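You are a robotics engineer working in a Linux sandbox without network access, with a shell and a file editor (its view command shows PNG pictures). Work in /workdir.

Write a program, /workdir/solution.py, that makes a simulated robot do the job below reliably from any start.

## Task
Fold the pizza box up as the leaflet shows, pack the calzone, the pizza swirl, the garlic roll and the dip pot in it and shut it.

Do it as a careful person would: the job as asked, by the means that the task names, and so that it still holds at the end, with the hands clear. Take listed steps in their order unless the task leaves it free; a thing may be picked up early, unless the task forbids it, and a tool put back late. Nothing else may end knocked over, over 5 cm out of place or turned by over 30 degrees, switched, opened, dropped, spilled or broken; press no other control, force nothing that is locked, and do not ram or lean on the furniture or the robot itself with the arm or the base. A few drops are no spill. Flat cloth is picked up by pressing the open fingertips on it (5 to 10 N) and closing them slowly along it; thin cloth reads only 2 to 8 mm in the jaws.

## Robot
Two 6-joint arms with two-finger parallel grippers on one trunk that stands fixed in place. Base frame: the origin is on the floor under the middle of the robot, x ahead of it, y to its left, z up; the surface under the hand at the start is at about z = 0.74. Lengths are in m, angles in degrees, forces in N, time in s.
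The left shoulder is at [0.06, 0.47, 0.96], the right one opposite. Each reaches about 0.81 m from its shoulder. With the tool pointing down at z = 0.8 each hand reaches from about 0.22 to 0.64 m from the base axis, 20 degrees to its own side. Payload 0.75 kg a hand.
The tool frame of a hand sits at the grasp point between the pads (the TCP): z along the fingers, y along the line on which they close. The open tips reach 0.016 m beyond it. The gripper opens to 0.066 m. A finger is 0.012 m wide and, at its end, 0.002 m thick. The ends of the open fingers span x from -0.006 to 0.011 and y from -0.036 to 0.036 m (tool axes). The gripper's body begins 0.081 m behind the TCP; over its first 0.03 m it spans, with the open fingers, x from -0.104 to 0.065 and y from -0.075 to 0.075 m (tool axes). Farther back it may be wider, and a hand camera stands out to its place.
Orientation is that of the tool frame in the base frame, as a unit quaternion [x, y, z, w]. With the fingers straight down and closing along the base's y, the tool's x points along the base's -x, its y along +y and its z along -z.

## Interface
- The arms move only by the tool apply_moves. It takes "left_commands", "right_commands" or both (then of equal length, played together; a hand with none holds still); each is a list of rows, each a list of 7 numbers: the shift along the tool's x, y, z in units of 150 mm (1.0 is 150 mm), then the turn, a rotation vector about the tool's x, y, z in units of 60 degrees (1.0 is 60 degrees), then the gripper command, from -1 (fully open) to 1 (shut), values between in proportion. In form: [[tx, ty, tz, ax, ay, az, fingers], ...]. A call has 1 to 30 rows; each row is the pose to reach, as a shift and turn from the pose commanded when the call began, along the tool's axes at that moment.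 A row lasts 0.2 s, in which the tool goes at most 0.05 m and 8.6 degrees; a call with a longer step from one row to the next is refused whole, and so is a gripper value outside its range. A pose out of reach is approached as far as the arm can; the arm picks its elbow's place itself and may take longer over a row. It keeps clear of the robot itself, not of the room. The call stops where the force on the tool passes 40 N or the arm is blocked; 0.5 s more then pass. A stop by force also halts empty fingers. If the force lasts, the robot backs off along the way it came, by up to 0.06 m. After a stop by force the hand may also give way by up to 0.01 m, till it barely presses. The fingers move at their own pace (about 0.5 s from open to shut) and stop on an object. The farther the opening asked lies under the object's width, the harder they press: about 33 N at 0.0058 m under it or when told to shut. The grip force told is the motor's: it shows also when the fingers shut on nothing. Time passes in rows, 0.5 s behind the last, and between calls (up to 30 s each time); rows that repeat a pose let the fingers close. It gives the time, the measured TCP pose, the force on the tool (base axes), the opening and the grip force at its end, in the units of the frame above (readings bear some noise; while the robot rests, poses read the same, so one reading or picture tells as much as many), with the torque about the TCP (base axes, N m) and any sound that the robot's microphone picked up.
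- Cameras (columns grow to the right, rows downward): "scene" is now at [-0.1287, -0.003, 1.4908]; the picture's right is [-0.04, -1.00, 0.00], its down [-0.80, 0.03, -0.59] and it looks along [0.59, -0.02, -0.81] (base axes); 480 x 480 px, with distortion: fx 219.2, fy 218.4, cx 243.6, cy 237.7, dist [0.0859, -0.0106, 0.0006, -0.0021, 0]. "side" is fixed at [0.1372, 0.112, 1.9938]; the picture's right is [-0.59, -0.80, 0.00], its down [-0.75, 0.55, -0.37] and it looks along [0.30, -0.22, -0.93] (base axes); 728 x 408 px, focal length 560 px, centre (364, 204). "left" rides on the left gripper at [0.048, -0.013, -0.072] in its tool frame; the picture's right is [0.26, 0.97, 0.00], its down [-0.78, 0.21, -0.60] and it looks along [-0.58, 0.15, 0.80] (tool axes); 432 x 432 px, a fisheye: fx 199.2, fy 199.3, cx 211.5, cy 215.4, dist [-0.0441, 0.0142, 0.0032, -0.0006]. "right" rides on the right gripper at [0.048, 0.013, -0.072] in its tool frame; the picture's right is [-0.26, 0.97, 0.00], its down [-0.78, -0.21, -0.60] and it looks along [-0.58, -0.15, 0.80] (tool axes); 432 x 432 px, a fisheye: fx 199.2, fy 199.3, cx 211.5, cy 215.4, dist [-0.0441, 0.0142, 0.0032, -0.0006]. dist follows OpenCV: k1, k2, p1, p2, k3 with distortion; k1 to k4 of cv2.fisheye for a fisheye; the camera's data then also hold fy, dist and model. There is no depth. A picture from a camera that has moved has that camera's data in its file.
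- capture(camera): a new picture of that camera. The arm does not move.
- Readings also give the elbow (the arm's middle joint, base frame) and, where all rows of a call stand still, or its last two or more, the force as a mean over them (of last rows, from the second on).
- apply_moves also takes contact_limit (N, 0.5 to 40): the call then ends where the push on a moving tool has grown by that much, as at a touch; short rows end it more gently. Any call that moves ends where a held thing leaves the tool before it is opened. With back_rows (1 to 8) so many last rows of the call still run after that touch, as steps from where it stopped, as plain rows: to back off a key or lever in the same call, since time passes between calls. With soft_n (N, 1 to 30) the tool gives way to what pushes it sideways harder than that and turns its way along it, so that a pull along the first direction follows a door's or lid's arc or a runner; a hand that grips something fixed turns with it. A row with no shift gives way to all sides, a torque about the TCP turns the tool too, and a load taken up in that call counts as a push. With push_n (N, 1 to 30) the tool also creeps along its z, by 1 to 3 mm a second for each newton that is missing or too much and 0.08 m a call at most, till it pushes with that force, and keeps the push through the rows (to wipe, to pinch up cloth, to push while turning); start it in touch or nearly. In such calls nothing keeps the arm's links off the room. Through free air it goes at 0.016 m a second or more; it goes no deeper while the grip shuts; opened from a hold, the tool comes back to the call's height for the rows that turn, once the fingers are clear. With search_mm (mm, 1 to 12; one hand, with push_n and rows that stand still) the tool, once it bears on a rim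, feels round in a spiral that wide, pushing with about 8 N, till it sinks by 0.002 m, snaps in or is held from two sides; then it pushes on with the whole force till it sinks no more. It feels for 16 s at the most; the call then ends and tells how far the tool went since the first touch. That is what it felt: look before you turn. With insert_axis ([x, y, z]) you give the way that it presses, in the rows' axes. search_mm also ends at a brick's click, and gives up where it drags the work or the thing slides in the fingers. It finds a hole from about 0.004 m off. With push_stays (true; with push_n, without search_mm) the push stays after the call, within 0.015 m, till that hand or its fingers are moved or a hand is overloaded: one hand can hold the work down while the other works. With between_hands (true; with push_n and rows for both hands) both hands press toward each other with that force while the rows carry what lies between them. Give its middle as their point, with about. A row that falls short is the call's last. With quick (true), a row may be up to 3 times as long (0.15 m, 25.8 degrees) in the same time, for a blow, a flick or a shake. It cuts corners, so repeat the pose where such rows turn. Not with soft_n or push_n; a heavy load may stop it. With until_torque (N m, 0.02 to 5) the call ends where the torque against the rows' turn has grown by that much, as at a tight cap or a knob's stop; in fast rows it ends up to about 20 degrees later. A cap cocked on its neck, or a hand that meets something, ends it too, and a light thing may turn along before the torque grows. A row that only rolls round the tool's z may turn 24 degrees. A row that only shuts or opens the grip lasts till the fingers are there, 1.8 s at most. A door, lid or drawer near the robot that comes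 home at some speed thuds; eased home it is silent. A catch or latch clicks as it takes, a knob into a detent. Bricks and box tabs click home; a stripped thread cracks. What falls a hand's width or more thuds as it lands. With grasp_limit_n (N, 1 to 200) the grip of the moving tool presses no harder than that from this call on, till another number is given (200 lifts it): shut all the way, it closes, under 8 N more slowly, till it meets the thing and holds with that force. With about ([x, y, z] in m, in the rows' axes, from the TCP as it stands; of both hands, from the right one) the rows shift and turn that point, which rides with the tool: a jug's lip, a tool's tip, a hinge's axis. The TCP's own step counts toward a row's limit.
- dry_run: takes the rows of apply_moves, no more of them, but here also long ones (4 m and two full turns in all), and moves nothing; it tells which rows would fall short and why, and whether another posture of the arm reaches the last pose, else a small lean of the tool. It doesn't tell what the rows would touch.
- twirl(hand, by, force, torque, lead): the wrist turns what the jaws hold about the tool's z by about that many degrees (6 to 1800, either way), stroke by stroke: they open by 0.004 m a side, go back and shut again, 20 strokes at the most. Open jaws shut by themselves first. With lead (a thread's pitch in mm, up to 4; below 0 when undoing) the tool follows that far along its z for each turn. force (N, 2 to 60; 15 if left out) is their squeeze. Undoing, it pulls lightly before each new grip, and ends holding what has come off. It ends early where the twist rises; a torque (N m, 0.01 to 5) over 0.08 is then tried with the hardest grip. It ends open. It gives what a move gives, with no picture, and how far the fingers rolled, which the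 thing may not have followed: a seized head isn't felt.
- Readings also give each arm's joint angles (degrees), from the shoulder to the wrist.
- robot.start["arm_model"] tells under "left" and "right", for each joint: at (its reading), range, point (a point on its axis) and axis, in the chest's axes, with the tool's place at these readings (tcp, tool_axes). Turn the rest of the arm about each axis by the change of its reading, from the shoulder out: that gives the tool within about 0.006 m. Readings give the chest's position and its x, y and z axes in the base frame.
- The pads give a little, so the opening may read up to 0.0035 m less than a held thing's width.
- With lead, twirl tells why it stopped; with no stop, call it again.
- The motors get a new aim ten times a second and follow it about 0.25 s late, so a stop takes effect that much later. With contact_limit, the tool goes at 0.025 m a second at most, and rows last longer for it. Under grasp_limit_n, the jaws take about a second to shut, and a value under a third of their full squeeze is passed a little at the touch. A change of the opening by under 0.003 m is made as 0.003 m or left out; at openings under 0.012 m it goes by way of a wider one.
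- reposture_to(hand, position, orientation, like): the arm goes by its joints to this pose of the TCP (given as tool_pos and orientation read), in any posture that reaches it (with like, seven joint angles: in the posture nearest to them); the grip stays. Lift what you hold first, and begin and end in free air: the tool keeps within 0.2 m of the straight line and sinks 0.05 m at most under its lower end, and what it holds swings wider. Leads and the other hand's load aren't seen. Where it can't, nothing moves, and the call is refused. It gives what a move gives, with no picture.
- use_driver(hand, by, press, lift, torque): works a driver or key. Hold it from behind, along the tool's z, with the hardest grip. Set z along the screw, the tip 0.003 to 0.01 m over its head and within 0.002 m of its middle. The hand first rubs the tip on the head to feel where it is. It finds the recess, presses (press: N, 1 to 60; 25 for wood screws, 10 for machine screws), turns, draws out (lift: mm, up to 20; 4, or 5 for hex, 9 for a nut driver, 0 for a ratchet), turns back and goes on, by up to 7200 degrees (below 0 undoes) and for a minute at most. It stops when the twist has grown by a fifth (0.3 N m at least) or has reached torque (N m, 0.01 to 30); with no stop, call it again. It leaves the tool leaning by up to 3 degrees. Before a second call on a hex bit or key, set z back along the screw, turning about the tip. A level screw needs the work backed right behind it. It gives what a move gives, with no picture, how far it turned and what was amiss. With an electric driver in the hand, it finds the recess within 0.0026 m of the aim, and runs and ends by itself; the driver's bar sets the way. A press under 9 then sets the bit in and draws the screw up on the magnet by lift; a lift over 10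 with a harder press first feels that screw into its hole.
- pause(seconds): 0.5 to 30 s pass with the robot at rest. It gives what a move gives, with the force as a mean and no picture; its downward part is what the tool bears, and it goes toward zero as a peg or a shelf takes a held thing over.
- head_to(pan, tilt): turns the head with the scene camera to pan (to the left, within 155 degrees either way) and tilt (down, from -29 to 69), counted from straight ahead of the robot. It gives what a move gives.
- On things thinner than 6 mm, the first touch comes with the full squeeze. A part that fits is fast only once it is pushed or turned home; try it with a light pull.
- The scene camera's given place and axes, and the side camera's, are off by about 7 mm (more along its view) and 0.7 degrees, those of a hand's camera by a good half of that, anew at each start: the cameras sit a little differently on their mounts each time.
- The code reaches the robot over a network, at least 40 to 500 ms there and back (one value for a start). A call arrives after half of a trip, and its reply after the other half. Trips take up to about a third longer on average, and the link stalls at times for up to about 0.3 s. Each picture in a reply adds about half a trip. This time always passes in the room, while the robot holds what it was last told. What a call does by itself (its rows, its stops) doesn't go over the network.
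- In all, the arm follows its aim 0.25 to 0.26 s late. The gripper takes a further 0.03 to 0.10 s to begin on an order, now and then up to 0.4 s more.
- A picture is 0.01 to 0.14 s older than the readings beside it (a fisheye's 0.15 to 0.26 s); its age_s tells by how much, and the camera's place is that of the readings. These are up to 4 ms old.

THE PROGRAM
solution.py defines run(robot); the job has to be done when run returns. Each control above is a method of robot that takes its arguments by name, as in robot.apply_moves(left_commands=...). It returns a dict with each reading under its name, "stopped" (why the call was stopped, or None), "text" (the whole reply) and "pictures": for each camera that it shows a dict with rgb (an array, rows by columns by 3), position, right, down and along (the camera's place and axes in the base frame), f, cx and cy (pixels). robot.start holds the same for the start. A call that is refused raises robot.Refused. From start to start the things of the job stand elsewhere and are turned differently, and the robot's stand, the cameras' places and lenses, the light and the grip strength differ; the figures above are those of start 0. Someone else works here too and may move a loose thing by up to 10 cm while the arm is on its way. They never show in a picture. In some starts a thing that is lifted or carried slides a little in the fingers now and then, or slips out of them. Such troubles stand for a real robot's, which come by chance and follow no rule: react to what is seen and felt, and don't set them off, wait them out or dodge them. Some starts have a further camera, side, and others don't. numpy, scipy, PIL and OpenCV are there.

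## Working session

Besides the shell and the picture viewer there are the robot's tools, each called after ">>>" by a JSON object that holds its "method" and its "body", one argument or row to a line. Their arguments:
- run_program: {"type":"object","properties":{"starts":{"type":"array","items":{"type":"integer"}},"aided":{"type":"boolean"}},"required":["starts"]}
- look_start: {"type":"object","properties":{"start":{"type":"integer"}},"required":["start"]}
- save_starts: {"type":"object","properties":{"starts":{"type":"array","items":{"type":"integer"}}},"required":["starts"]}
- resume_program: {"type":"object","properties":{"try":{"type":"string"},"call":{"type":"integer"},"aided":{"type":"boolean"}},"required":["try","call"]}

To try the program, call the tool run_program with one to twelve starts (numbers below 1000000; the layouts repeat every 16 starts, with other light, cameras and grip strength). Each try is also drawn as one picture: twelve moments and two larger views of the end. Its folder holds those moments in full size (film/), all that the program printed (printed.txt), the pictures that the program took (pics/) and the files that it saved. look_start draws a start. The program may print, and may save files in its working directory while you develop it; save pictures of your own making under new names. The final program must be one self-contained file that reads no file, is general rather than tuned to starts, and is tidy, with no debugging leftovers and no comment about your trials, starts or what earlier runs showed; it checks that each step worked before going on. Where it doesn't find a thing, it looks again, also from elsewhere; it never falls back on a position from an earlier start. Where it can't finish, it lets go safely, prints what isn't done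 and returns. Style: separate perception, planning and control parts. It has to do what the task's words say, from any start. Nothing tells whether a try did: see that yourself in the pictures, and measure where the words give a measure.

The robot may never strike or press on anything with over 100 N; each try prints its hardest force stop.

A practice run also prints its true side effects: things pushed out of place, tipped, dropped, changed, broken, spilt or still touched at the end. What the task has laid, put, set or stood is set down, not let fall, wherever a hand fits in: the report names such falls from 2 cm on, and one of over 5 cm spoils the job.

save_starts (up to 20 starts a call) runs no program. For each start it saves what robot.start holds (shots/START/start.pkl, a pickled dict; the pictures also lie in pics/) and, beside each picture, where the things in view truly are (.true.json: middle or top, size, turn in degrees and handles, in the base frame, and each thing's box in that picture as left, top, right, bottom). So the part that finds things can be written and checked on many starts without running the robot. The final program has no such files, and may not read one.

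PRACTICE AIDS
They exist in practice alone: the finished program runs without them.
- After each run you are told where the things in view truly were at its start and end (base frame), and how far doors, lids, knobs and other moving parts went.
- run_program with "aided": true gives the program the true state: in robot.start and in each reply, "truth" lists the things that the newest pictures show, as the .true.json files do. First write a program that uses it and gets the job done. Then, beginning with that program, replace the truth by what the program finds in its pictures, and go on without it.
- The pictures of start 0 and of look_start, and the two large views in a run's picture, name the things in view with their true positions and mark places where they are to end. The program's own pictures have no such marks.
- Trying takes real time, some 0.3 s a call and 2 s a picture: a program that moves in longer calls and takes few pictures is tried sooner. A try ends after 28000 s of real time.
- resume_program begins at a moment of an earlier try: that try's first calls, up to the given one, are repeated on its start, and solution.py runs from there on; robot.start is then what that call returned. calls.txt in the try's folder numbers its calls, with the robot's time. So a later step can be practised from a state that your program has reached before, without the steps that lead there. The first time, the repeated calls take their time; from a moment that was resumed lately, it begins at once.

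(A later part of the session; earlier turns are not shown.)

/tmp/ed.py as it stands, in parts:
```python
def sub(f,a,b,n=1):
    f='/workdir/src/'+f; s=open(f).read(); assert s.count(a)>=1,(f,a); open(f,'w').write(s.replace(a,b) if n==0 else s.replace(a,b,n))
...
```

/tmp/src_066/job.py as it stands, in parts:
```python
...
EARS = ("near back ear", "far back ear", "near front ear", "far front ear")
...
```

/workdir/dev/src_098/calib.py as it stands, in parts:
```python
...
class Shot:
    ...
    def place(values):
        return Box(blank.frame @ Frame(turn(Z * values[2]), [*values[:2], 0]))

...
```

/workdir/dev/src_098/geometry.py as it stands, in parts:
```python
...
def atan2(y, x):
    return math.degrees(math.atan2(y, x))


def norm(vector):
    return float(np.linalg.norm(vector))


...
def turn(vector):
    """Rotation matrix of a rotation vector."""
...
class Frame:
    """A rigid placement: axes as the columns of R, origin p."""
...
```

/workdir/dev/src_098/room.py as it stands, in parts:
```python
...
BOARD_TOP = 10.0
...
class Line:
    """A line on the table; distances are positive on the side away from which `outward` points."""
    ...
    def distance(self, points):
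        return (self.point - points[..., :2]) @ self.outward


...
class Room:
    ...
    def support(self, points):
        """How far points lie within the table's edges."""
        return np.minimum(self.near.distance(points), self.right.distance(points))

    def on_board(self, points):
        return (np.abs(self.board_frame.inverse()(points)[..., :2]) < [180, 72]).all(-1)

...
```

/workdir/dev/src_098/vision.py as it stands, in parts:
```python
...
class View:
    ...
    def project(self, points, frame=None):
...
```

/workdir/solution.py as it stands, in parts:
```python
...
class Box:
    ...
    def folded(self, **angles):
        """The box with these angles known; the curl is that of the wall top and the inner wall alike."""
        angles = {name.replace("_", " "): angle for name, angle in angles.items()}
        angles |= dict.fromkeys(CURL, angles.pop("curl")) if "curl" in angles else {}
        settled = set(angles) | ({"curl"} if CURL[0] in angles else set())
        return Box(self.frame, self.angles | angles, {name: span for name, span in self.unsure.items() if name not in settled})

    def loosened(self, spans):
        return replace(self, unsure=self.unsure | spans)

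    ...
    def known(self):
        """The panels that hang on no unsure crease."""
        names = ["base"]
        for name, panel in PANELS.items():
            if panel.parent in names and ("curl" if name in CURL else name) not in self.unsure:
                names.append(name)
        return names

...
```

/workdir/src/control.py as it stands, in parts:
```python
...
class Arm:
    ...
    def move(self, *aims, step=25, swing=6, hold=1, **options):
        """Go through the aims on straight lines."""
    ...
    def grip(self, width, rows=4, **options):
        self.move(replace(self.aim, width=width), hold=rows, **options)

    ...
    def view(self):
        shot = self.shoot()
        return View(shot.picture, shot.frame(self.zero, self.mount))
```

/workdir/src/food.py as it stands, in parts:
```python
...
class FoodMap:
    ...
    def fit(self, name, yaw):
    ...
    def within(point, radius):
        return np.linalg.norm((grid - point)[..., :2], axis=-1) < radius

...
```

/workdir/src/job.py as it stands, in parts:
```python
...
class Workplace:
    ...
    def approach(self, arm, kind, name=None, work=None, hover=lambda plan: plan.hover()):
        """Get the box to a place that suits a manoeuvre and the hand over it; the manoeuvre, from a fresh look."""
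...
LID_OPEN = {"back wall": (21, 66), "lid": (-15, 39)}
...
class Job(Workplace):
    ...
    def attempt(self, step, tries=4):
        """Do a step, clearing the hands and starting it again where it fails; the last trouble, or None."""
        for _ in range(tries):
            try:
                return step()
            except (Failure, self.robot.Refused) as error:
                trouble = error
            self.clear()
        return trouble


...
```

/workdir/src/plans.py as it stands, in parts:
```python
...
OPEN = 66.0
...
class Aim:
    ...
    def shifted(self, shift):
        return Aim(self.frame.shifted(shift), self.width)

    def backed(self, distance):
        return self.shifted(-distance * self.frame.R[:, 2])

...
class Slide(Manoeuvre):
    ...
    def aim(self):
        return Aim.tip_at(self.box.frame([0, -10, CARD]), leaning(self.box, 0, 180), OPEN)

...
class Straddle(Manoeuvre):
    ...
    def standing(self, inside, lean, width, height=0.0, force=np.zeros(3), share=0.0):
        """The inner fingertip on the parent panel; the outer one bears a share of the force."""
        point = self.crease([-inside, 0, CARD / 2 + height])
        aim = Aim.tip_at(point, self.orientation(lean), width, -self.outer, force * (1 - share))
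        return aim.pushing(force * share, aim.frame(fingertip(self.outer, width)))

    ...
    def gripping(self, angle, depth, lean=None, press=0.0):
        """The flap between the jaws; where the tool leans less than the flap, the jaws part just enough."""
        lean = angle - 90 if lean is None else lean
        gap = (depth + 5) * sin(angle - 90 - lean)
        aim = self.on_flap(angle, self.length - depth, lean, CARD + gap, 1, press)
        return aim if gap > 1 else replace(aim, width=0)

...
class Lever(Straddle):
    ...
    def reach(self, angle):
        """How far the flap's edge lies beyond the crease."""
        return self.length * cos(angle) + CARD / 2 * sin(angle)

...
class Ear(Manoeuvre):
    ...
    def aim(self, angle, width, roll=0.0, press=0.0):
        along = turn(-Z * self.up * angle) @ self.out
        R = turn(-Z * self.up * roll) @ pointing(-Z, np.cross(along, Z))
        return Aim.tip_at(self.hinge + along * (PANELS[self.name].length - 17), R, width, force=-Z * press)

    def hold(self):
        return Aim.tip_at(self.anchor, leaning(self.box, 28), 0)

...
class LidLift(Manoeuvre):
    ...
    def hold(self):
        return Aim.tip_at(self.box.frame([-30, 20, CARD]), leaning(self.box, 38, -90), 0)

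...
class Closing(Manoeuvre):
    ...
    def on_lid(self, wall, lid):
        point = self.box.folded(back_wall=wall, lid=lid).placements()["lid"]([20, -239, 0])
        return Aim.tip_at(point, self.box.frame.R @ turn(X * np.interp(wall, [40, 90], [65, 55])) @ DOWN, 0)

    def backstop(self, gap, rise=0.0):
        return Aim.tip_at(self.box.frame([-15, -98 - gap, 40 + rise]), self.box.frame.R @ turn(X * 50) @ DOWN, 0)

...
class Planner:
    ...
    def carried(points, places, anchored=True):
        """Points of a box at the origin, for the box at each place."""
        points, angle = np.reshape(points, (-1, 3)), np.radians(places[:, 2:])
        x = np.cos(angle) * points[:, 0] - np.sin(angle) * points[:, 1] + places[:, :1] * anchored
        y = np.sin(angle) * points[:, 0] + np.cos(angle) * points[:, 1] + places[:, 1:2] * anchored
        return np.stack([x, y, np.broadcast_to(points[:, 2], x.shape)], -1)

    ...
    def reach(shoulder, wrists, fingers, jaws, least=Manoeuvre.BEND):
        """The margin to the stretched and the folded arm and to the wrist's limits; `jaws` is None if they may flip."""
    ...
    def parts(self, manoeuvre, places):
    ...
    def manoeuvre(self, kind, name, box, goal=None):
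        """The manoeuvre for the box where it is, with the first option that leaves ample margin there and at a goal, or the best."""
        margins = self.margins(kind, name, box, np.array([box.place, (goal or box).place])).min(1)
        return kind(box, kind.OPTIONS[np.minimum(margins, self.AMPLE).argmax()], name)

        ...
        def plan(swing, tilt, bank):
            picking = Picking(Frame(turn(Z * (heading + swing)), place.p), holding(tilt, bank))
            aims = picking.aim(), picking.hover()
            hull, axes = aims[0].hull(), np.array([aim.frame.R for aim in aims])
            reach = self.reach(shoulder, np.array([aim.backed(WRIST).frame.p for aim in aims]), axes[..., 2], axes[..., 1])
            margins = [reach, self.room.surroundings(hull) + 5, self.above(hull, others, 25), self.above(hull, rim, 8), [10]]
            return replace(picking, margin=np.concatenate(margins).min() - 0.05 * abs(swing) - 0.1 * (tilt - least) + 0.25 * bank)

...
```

```bash
cd /workdir; cat src/geometry.py src/box.py src/room.py
```

```text
import math
import re
from contextlib import suppress
from dataclasses import dataclass, field, replace
from functools import partial
from itertools import product

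import cv2
import numpy as np
from scipy.ndimage import maximum_filter
from scipy.spatial import cKDTree
from scipy.spatial.transform import Rotation

# ---------------------------------------------------------------------------
# Geometry. Lengths are in millimetres, angles in degrees, forces in newtons.
# ---------------------------------------------------------------------------

X, Y, Z = np.eye(3)
TABLE = 740.0


class Failure(Exception):
    """A step that could not be completed."""


def sin(angle):
    return math.sin(math.radians(angle))


def cos(angle):
    return math.cos(math.radians(angle))


def atan2(y, x):
    return math.degrees(math.atan2(y, x))


def norm(vector):
    return float(np.linalg.norm(vector))


def unit(vector):
    return np.asarray(vector, float) / norm(vector)


def turn(vector):
    """Rotation matrix of a rotation vector."""
    angle = math.sqrt(vector[0] ** 2 + vector[1] ** 2 + vector[2] ** 2)
    if angle < 1e-12:
        return np.eye(3)
    x, y, z = vector[0] / angle, vector[1] / angle, vector[2] / angle
    cross = np.array([[0, -z, y], [z, 0, -x], [-y, x, 0]])
    return np.eye(3) + sin(angle) * cross + (1 - cos(angle)) * cross @ cross


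def turn_vector(matrix):
    return Rotation.from_matrix(matrix).as_rotvec(degrees=True)


class Frame:
    """A rigid placement: axes as the columns of R, origin p."""

    def __init__(self, R=None, p=None):
        self.R = np.eye(3) if R is None else np.asarray(R, float)
        self.p = np.zeros(3) if p is None else np.asarray(p, float)

    def __matmul__(self, other):
        return Frame(self.R @ other.R, self.R @ other.p + self.p)

    def __call__(self, points):
        return np.asarray(points, float) @ self.R.T + self.p

    def inverse(self):
        return Frame(self.R.T, -self.R.T @ self.p)

    def shifted(self, shift):
        return Frame(self.R, self.p + shift)

    @property
    def yaw(self):
        return atan2(self.R[1, 0], self.R[0, 0])

    @staticmethod
    def about(point, vector):
        R = turn(vector)
        return Frame(R, point - R @ point)


UPPER_ARM, FOREARM, WRIST = 306.0, 300.0, 200.0


def link_slopes(away):
    """The slopes in radians of the upper arm and the forearm, for wrists at these offsets from the shoulder."""
    distance = np.linalg.norm(away, axis=-1)
    return [np.arcsin(away[..., 2] / distance)
            + sign * np.arccos(np.clip((distance ** 2 + own ** 2 - other ** 2) / (2 * own * distance), -1, 1))
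            for sign, own, other in ((1, UPPER_ARM, FOREARM), (-1, FOREARM, UPPER_ARM))]


class Kinematics:
    """Forward and inverse kinematics of one arm."""

    JOINTS = [0, 1, 3, 4, 5, 6]

    def __init__(self, model, chest):
        self.at = np.array(model["at"])[self.JOINTS]
        self.limits = np.array(model["range"])[self.JOINTS]
        self.points = chest(1000 * np.array(model["point"])[self.JOINTS])
        self.axes = np.array([unit(a) for a in np.array(model["axis"])[self.JOINTS]]) @ chest.R.T
        axes = Rotation.from_matrix(np.array(model["tool_axes"]).T).as_matrix()
        self.tool = chest @ Frame(axes, 1000 * np.array(model["tcp"]))

    def chain(self, q):
        """The tool's frame, and each joint's place and axis."""
        frame, points, axes = Frame(), [], []
        for point, axis, angle in zip(self.points, self.axes, q - self.at):
            points.append(frame(point))
            axes.append(frame.R @ axis)
            frame = frame @ Frame.about(point, axis * angle)
        return frame @ self.tool, np.array(points), np.array(axes)

    def forward(self, q):
        return self.chain(q)[0]

    def jacobian(self, q):
        """The tool's frame and its change per radian of each joint (metres, radians)."""
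        tool, points, axes = self.chain(q)
        return tool, np.vstack([np.cross(axes, (tool.p - points) / 1000).T, axes.T])

    def inverse(self, goal, q):
        """Joint angles near q for this tool frame, and whether they reach it."""
        for _ in range(40):
            tool, J = self.jacobian(q)
            error = np.r_[(goal.p - tool.p) / 1000, np.radians(turn_vector(goal.R @ tool.R.T))]
            if norm(error) < 2e-6:
                break
            step = np.linalg.solve(J.T @ J + 1e-6 * np.eye(6), J.T @ error)
            step *= min(1, 0.3 / np.abs(step).max())
            q = np.clip(q + np.degrees(step), *self.limits.T)
        return q, norm(error) < 5e-4
from geometry import *

# ---------------------------------------------------------------------------
# The box. Its frame has its origin on the table under the middle of the base,
# x towards the far side wall and y towards the front wall.
# ---------------------------------------------------------------------------

CARD = 3.0
CURL = ("wall top", "inner wall")
SIDES = ("far side", "near side")
WINGS = ("far wing", "near wing")
EARS = ("near back ear", "far back ear", "near front ear", "far front ear")


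def mirrored(outline):
    return [(-x, y) for x, y in outline][::-1]


def symmetric(half):
    return half + mirrored(half)


@dataclass
class Panel:
    """A panel of the flat blank: where it hinges, which way and how far it extends, its outline."""

    parent: str | None
    hinge: tuple
    outward: tuple
    length: float
    outline: list


def blank_panels():
    side = [(91.5, -93), (139.6, -93), (139.6, 93), (91.5, 93)]
    front_ear = [(94.3, 93), (138.2, 93), (138.2, 133), (128, 152), (94.3, 152)]
    back_ear = [(94.3, -147), (128, -147), (138.2, -129), (138.2, -93), (94.3, -93)]
    wing = [(86.2, -321), (126, -306), (126, -193), (120, -178), (112, -166), (103, -156.5), (94, -151), (86.2, -149)]
    inner = [(87.5, 151.3), (87, 198.5), (67, 198.5), (66, 201.2), (35, 201.2), (34, 198.5)]
    panels = {
        "base": Panel(None, (0, 0), (1, 0), 0, symmetric([(91.5, -96.5), (91.5, 96.5)])),
        "front wall": Panel("base", (0, 96.5), (0, 1), 48.2, symmetric([(92.5, 96.5), (92.5, 144.7)])),
        "wall top": Panel("front wall", (0, 144.7), (0, 1), 6.6, symmetric([(89, 144.7), (89, 151.3)])),
        "inner wall": Panel("wall top", (0, 151.3), (0, 1), 47.2, symmetric(inner)),
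        "back wall": Panel("base", (0, -96.5), (0, -1), 47.5, symmetric([(91.5, -144), (91.5, -96.5)])),
        "lid": Panel("back wall", (0, -144), (0, -1), 184, symmetric([(86.2, -328), (86.2, -144)])),
        "flap": Panel("lid", (0, -328), (0, -1), 39, symmetric([(69, -367), (81, -328)])),
    }
    for end, s, shape in (("far", 1, list), ("near", -1, mirrored)):
        panels[f"{end} side"] = Panel("base", (s * 91.5, 0), (s, 0), 48.1, shape(side))
        panels[f"{end} front ear"] = Panel(f"{end} side", (s * 116, 93), (0, 1), 59, shape(front_ear))
        panels[f"{end} back ear"] = Panel(f"{end} side", (s * 116, -93), (0, -1), 54, shape(back_ear))
        panels[f"{end} wing"] = Panel("lid", (s * 86.2, -250), (s, 0), 39.8, shape(wing))
    return panels


PANELS = blank_panels()


@dataclass
class Box:
    """Where the box is and how far each crease is folded; `unsure` holds the span of each angle that has to be seen again."""

    frame: Frame
    angles: dict = field(default_factory=lambda: {name: 0.0 for name in PANELS if name != "base"})
    unsure: dict = field(default_factory=dict)

    def placements(self):
        """For each panel, the frame that carries points of the flat blank to their present places."""
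        frames = {"base": self.frame}
        for name, panel in PANELS.items():
            if panel.parent:
                axis = np.array([panel.outward[1], -panel.outward[0], 0.0])
                frames[name] = frames[panel.parent] @ Frame.about(np.array([*panel.hinge, CARD / 2]), axis * self.angles[name])
        return frames

    def crease(self, name):
        """Frame in the middle of a crease: x along the unfolded panel, z off its parent's inner face."""
        panel = PANELS[name]
        outward = np.array([*panel.outward, 0.0])
        local = Frame(np.c_[outward, np.cross(Z, outward), Z], [*panel.hinge, CARD / 2])
        return self.placements()[panel.parent] @ local

    def folded(self, **angles):
        """The box with these angles known; the curl is that of the wall top and the inner wall alike."""
        angles = {name.replace("_", " "): angle for name, angle in angles.items()}
        angles |= dict.fromkeys(CURL, angles.pop("curl")) if "curl" in angles else {}
        settled = set(angles) | ({"curl"} if CURL[0] in angles else set())
        return Box(self.frame, self.angles | angles, {name: span for name, span in self.unsure.items() if name not in settled})

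    def loosened(self, spans):
        return replace(self, unsure=self.unsure | spans)

    def angle(self, name):
        return np.mean([self.angles[part] for part in CURL]) if name == "curl" else self.angles[name]

    def raised(self):
        """How far the lid has turned from lying open on the table."""
        return self.angles["back wall"] + self.angles["lid"]

    def known(self):
        """The panels that hang on no unsure crease."""
        names = ["base"]
        for name, panel in PANELS.items():
            if panel.parent in names and ("curl" if name in CURL else name) not in self.unsure:
                names.append(name)
        return names

    @property
    def yaw(self):
        return self.frame.yaw

    @property
    def place(self):
        return np.array([*self.frame.p[:2], self.yaw])

    def at(self, place):
        return replace(self, frame=Frame(turn(Z * place[2]), [*place[:2], TABLE]))
from calib import *

# ---------------------------------------------------------------------------
# Perception: the free part of the table
# ---------------------------------------------------------------------------

BOARD_TOP = 10.0
PLATFORM_EDGE, PLATFORM_TOP = 189.0, 110.0


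@dataclass
class Line:
    """A line on the table; distances are positive on the side away from which `outward` points."""

    point: np.ndarray
    outward: np.ndarray

    def distance(self, points):
        return (self.point - points[..., :2]) @ self.outward


@dataclass
class Room:
    """The lines that bound the free part of the table, and the board's middle and long axis."""

    near: Line
    right: Line
    leaflet: Line
    board: Line
    board_frame: Frame

    def support(self, points):
        """How far points lie within the table's edges."""
        return np.minimum(self.near.distance(points), self.right.distance(points))

    def on_board(self, points):
        return (np.abs(self.board_frame.inverse()(points)[..., :2]) < [180, 72]).all(-1)

    def surroundings(self, points):
        """How far points stay from the robot's platform, which overhangs the table, and from what lies behind the board."""
        height = points[..., 2] - TABLE
        return np.minimum(np.maximum(points[..., 0] - PLATFORM_EDGE + 100 * (height < 15), height - PLATFORM_TOP),
                          np.maximum(self.board.distance(points) + 140, height - 66))

    def clearance(self, points):
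        """How far points stay from the surroundings, the leaflet and the board with the food."""
        height = points[..., 2] - TABLE
        return np.minimum.reduce([self.surroundings(points), np.maximum(self.board.distance(points), height - 36),
                                  np.maximum(self.leaflet.distance(points) + 0.28 * height, height - 275)])


class TopView:
    """The table as seen from above, without the blank."""

    STEP = 3.0

    def __init__(self, view, blank):
        self.corner = np.array([150.0, -780.0])
        xs, ys = (start + self.STEP * np.arange(count) for start, count in zip(self.corner, (260, 420)))
        self.rgb, usable = view.from_above(xs, ys)
        flat = blank.frame.inverse()(np.stack(np.meshgrid(xs, ys, [TABLE], indexing="ij"), -1)[:, :, 0])
        covered = np.any([inside(panel.outline, flat) for panel in PANELS.values()], 0)
        self.white = np.median(self.rgb[covered & usable], 0)
        hidden = ~usable & (xs[:, None] > blank.frame.p[0]) & (ys > -480)
        self.free = 1.0 - cv2.dilate(np.uint8(covered | hidden), np.ones((5, 5)))
        self.blank = 1.0 * cv2.erode(np.uint8(covered), np.ones((3, 3)))
        self.slopes = np.gradient(cv2.GaussianBlur(np.log(self.rgb + 10), (0, 0), 1.0), axis=(0, 1))

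    def first_line(self, start, heading, length, slides, spins, standing=False):
        """The first straight edge of this length that is met from a point outward.

        The foot of a standing card brightens outward and does not cross the blank.
        """
        signs = (1,) if standing else (1, -1)
        steps, along = np.arange(40, 480, self.STEP), np.linspace(-length / 2, length / 2, 70)
        fits = []
        for spin in spins:
            outward, sideways = turn(Z * (heading + spin))[:2, :2].T
            across = np.max([np.tensordot(sign * outward, self.slopes, 1) for sign in signs], (0, 3))
            strength = np.maximum(across - np.abs(np.tensordot(sideways, self.slopes, 1)).mean(-1), 0) ** 2
            for slide in slides:
                middles = start + np.outer(steps, turn(Z * heading)[:2, 0]) + slide * turn(Z * heading)[:2, 1]
                pixels = ((middles[:, None] + np.outer(along, sideways) - self.corner) / self.STEP)[..., ::-1]
                weight = View.at(self.free, pixels)
                score = (View.at(strength / (strength + 0.012 ** 2), pixels) * weight).sum(1) / np.maximum(weight.sum(1), 25)
                score *= View.at(self.blank, pixels).max(1) * standing < 0.5
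                fits += [(step, value, Line(middle, outward)) for step, value, middle in zip(steps, score, middles) if value > 0.55]
        if not fits:
            return Line(start + steps[-1] * turn(Z * heading)[:2, 0], turn(Z * heading)[:2, 0])
        nearest = min(line.distance(start) for _, _, line in fits)
        return max((fit for fit in fits if fit[2].distance(start) < nearest + 18), key=lambda fit: fit[1])[2]

    def board(self, within):
        """The frame of the wooden board: x along it, away from the robot."""
        tint = np.log((self.rgb + 10) / (self.white + 10))
        wood = cv2.morphologyEx(np.uint8(tint[..., 0] - tint[..., 2] > 0.42), cv2.MORPH_OPEN, np.ones((3, 3)))
        count, labels = cv2.connectedComponents(wood)
        patches = [self.corner + self.STEP * np.argwhere(labels == label) for label in range(1, count)]
        patches = [patch[within(patch) > 0] for patch in patches]
        patch = max(patches, key=len, default=[])
        if len(patch) < 1200:
            raise Failure("the board with the food is not in sight")
        middle, size, angle = cv2.minAreaRect(np.float32(patch))
        yaw = (angle + 90 * (size[1] > size[0]) + 90) % 180 - 90
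        return Frame(turn(Z * yaw), [*middle, TABLE + BOARD_TOP])


def survey(view, blank):
    top, middle = TopView(view, blank), blank.frame.p[:2]
    near = top.first_line(middle, 180, 800, [0], [-1.5, 0, 1.5])
    leaflet = top.first_line(middle, 0, 380, np.arange(-240, 241, 30), np.arange(-20, 21, 2), standing=True)
    right = top.first_line(near.point + [160, 0], -90, 280, [0], [-1.5, 0, 1.5])
    frame = top.board(lambda points: np.minimum(near.distance(points), right.distance(points)))
    return Room(near, right, leaflet, Line(frame([0, -57.5, 0])[:2], frame.R[:2, 1]), frame)
```

```bash
cd /workdir; awk '{ if (length($0)>128) print FILENAME":"FNR": "$0 }' src/{geometry,box,vision,calib,room,food,plans,control,job}.py; head -12 dev/solution_086.py
```

```text
src/room.py:87:                 fits += [(step, value, Line(middle, outward)) for step, value, middle in zip(steps, score, middles) if value > 0.55]
src/food.py:43:         board = view.project(room.board_frame(np.stack(np.meshgrid(range(-150, 151, 10), range(-40, 41, 10), [0]), -1)[:, :, 0]))
src/food.py:108:         fits[name] = np.array([np.where(on_board, maps[0].fit(name, yaw), maps[1].fit(name, yaw)) for yaw in yaws]) - food.enough
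src/food.py:129:         if whole and 900 < patch.sum() * plane.STEP ** 2 < 3600 and all(norm(place.p - centre) > 35 for place in known.values()):
src/food.py:134:             return Frame(turn(Z * (atan2(across[1], across[0]) + 180 * straight)), centre + Z * BOARD_TOP * room.on_board(centre))
src/plans.py:334:     KEYS = [(0, 0, 70, 0), (30, 8, 50, 0), (60, 8, 25, 0), (91, 8, 5, 0), (91, 38, -15, 10), (88, 22, -40, 0), (60, 16, -35, 0), (44, 15, -5, 0)]
src/plans.py:377:         drawn = {name: np.interp(angle, [90, 140], [self.box.angles[name], goal]) for name, goal in (("back wall", 42), ("lid", 26))}
src/plans.py:388:         return [self.hold()], [self.aim(0, OPEN).backed(80), self.aim(0, 50), *[self.aim(angle, 0) for angle in np.linspace(15, self.GOAL, 10)]]
src/plans.py:421:         return left, [self.on_lid(*key) for key in ((42, 14), (65, 14), (90, 14), (90, 68))] + [self.backstop(1), self.backstop(30, 40)]
src/plans.py:512:         margins = [585 - distance, distance - 230, 3 * (bend - least), 3 * (126 - bend), 150 - angle(np.cross(Z, away), pitch, forearm)]
src/plans.py:524:         parts = [self.clearance(self.carried(np.vstack(corners), places)), self.room.support(self.carried(footing, places)) + 10]
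src/plans.py:530:                 parts.append(self.reach(shoulder, wrists, fingers, None if isinstance(manoeuvre, Ear) else jaws, manoeuvre.BEND))
src/plans.py:542:         """The manoeuvre for the box where it is, with the first option that leaves ample margin there and at a goal, or the best."""
src/plans.py:584:             return replace(picking, margin=np.concatenate(margins).min() - 0.05 * abs(swing) - 0.1 * (tilt - least) + 0.25 * bank)
src/control.py:129:         """The aims and joint readings on a way joint by joint, no lower or farther ahead than its ends; None if out of reach."""
src/control.py:221:                           orientation=list(Rotation.from_matrix(self.commanded.R).as_quat()), like=list(self.sensed("joint angles")))
src/job.py:118:         """Update the box from pictures. Where it is not in them, doubt the creases seen last, find it from the head and fail."""
src/job.py:198:         self.right.reach(self.right.aim.shifted(Z * 3), type(grip)(goal, grip.option, grip.name).gripping(90, 20).shifted(Z * 3))
src/job.py:288:         arm.move(replace(plan.standing(inside, level, width, -1, force, share), width=floor), hold=5, grasp_limit_n=min(plan.GRIP, 11))
src/job.py:369:                 self.hold(self.approach(self.left, Ear, name, work=work, hover=lambda plan: plan.hold().shifted(Z * 90)).hold(), 10)
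src/job.py:526:         self.box = self.box.folded(flap=flap, **dict.fromkeys(EARS[:2], 90)).loosened(LID_OPEN | {"flap": (flap - 21, flap + 24)})
import math
import re
from contextlib import suppress
from dataclasses import dataclass, field, replace
from functools import partial
from itertools import product

import cv2
import numpy as np
from scipy.ndimage import maximum_filter
from scipy.spatial import cKDTree
from scipy.spatial.transform import Rotation
```

```bash
cd /workdir; cat > /tmp/e3.py <<'E'
exec(open('/tmp/ed.py').read())
sub('geometry.py','import math\n','''"""Fold the pizza box as the leaflet shows, pack the four pieces of food and shut it.

The parts, in their order: geometry and the box's model, perception, planning, control.
"""

import math
''')
sub('room.py','''fits += [(step, value, Line(middle, outward)) for step, value, middle in zip(steps, score, middles) if value > 0.55]''',
 '''fits += [(value, Line(middle, outward)) for value, middle in zip(score, middles) if value > 0.55]''')
sub('room.py','''for _, _, line in fits)''','''for _, line in fits)''')
sub('room.py','''if fit[2].distance(start) < nearest + 18), key=lambda fit: fit[1])[2]''','''if fit[1].distance(start) < nearest + 18), key=lambda fit: fit[0])[1]''')
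sub('food.py','''board = view.project(room.board_frame(np.stack(np.meshgrid(range(-150, 151, 10), range(-40, 41, 10), [0]), -1)[:, :, 0]))''',
 '''spots = np.stack(np.meshgrid(range(-150, 151, 10), range(-40, 41, 10), [0]), -1)[:, :, 0]
        board = view.project(room.board_frame(spots))''')
sub('food.py','''for yaw in yaws]) - food.enough
        fits[name] += 0.2 * within(known[name].p, 15) if name in known else 0''','''for yaw in yaws])
        fits[name] += (0.2 * within(known[name].p, 15) if name in known else 0) - food.enough''')
sub('food.py','''        if whole and 900 < patch.sum() * plane.STEP ** 2 < 3600 and all(norm(place.p - centre) > 35 for place in known.values()):''',
'''        unknown = all(norm(place.p - centre) > 35 for place in known.values())
        if whole and unknown and 900 < patch.sum() * plane.STEP ** 2 < 3600:''')
sub('food.py','''            return Frame(turn(Z * (atan2(across[1], across[0]) + 180 * straight)), centre + Z * BOARD_TOP * room.on_board(centre))''',
'''            heading = atan2(across[1], across[0]) + 180 * straight
            return Frame(turn(Z * heading), centre + Z * BOARD_TOP * room.on_board(centre))''')
sub('plans.py','''(91, 38, -15, 10), (88, 22, -40, 0), (60''','''(91, 38, -15, 10),
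            (88, 22, -40, 0), (60''')
sub('plans.py','''for name, goal in (("back wall", 42), ("lid", 26))}''','''
                 for name, goal in (("back wall", 42), ("lid", 26))}''')
sub('plans.py','''goal]) \n''','''goal])\n''')
sub('plans.py','''        return [self.hold()], [self.aim(0, OPEN).backed(80), self.aim(0, 50), *[self.aim(angle, 0) for angle in np.linspace(15, self.GOAL, 10)]]''',
'''        way = [self.aim(angle, 0) for angle in np.linspace(15, self.GOAL, 10)]
        return [self.hold()], [self.aim(0, OPEN).backed(80), self.aim(0, 50), *way]''')
sub('plans.py','''        return left, [self.on_lid(*key) for key in ((42, 14), (65, 14), (90, 14), (90, 68))] + [self.backstop(1), self.backstop(30, 40)]''',
'''        pushes = [self.on_lid(*key) for key in ((42, 14), (65, 14), (90, 14), (90, 68))]
        return left, pushes + [self.backstop(1), self.backstop(30, 40)]''')
sub('plans.py','''3 * (126 - bend), 150 - angle''','''3 * (126 - bend),
                   150 - angle''')
sub('plans.py','''places)), self.room.support(self.carried(footing''','''places)),
                 self.room.support(self.carried(footing''')
sub('plans.py','''                parts.append(self.reach(shoulder, wrists, fingers, None if isinstance(manoeuvre, Ear) else jaws, manoeuvre.BEND))''',
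'''                jaws = None if isinstance(manoeuvre, Ear) else jaws
                parts.append(self.reach(shoulder, wrists, fingers, jaws, manoeuvre.BEND))''')
sub('plans.py','''"""The manoeuvre for the box where it is, with the first option that leaves ample margin there and at a goal, or the best."""''',
'''"""The manoeuvre for the box, with the first option that leaves ample margin here and at a goal, or the best one."""''')
sub('plans.py','''            return replace(picking, margin=np.concatenate(margins).min() - 0.05 * abs(swing) - 0.1 * (tilt - least) + 0.25 * bank)''',
'''            awkward = 0.05 * abs(swing) + 0.1 * (tilt - least) - 0.25 * bank
            return replace(picking, margin=np.concatenate(margins).min() - awkward)''')
sub('control.py','''"""The aims and joint readings on a way joint by joint, no lower or farther ahead than its ends; None if out of reach."""''',
'''"""The aims and joint readings on a way joint by joint, no lower or farther ahead than its ends; or None."""''')
sub('control.py','''.as_quat()), like=''','''.as_quat()),
                          like=''')
sub('job.py','''"""Update the box from pictures. Where it is not in them, doubt the creases seen last, find it from the head and fail."""''',
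'''"""Update the box from pictures. If it is not in them, doubt the creases seen last, find it by the head and fail."""''')
sub('job.py','''        self.right.reach(self.right.aim.shifted(Z * 3), type(grip)(goal, grip.option, grip.name).gripping(90, 20).shifted(Z * 3))''',
'''        there = type(grip)(goal, grip.option, grip.name).gripping(90, 20)
        self.right.reach(self.right.aim.shifted(Z * 3), there.shifted(Z * 3))''')
sub('job.py','''        arm.move(replace(plan.standing(inside, level, width, -1, force, share), width=floor), hold=5, grasp_limit_n=min(plan.GRIP, 11))''',
'''        stance = plan.standing(inside, level, width, -1, force, share)
        arm.move(replace(stance, width=floor), hold=5, grasp_limit_n=min(plan.GRIP, 11))''')
sub('job.py','''                self.hold(self.approach(self.left, Ear, name, work=work, hover=lambda plan: plan.hold().shifted(Z * 90)).hold(), 10)''',
'''                self.hold(self.approach(self.left, Ear, name, work, lambda plan: plan.hold().shifted(Z * 90)).hold(), 10)''')
sub('job.py','''        self.box = self.box.folded(flap=flap, **dict.fromkeys(EARS[:2], 90)).loosened(LID_OPEN | {"flap": (flap - 21, flap + 24)})''',
'''        self.box = self.box.folded(flap=flap, near_back_ear=90, far_back_ear=90)
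        self.box = self.box.loosened(LID_OPEN | {"flap": (flap - 21, flap + 24)})''')
sub('job.py','''except (Failure, self.robot.Refused) as error:''','''except (Failure, ValueError, self.robot.Refused) as error:''')
E
python /tmp/e3.py; python dev/build.py; awk '{ if (length($0)>128) print FILENAME":"FNR": "$0 }' solution.py; grep -n " $" solution.py | head; python dev/mock.py 0 5 2>&1 | tail -6; cat src/vision.py src/calib.py | grep -n "#\|TODO\|print" 
```

```text
/workdir/solution.py 2534 lines
0 calls 665 sim 1522 looks 78 moves Pr Ea Ea Pr Li Wi Pa  cpu 15 
     RollO  -2(p2 h2 b22); seat 66;
5 calls 640 sim 1465 looks 76 moves Pr Ea Ea Sc Li Pa  cpu 12 
     seat 77;
3:# ---------------------------------------------------------------------------
4:# Perception: pictures, and the box's edges in them
5:# ---------------------------------------------------------------------------
310:# ---------------------------------------------------------------------------
311:# Perception: calibration of the arms and the cameras on the flat blank
312:# ---------------------------------------------------------------------------
```

```bash
cd /workdir; cp solution.py dev/solution_102.py; rm -rf dev/src_102; cp -r src dev/src_102
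```

```text
(no output)
```

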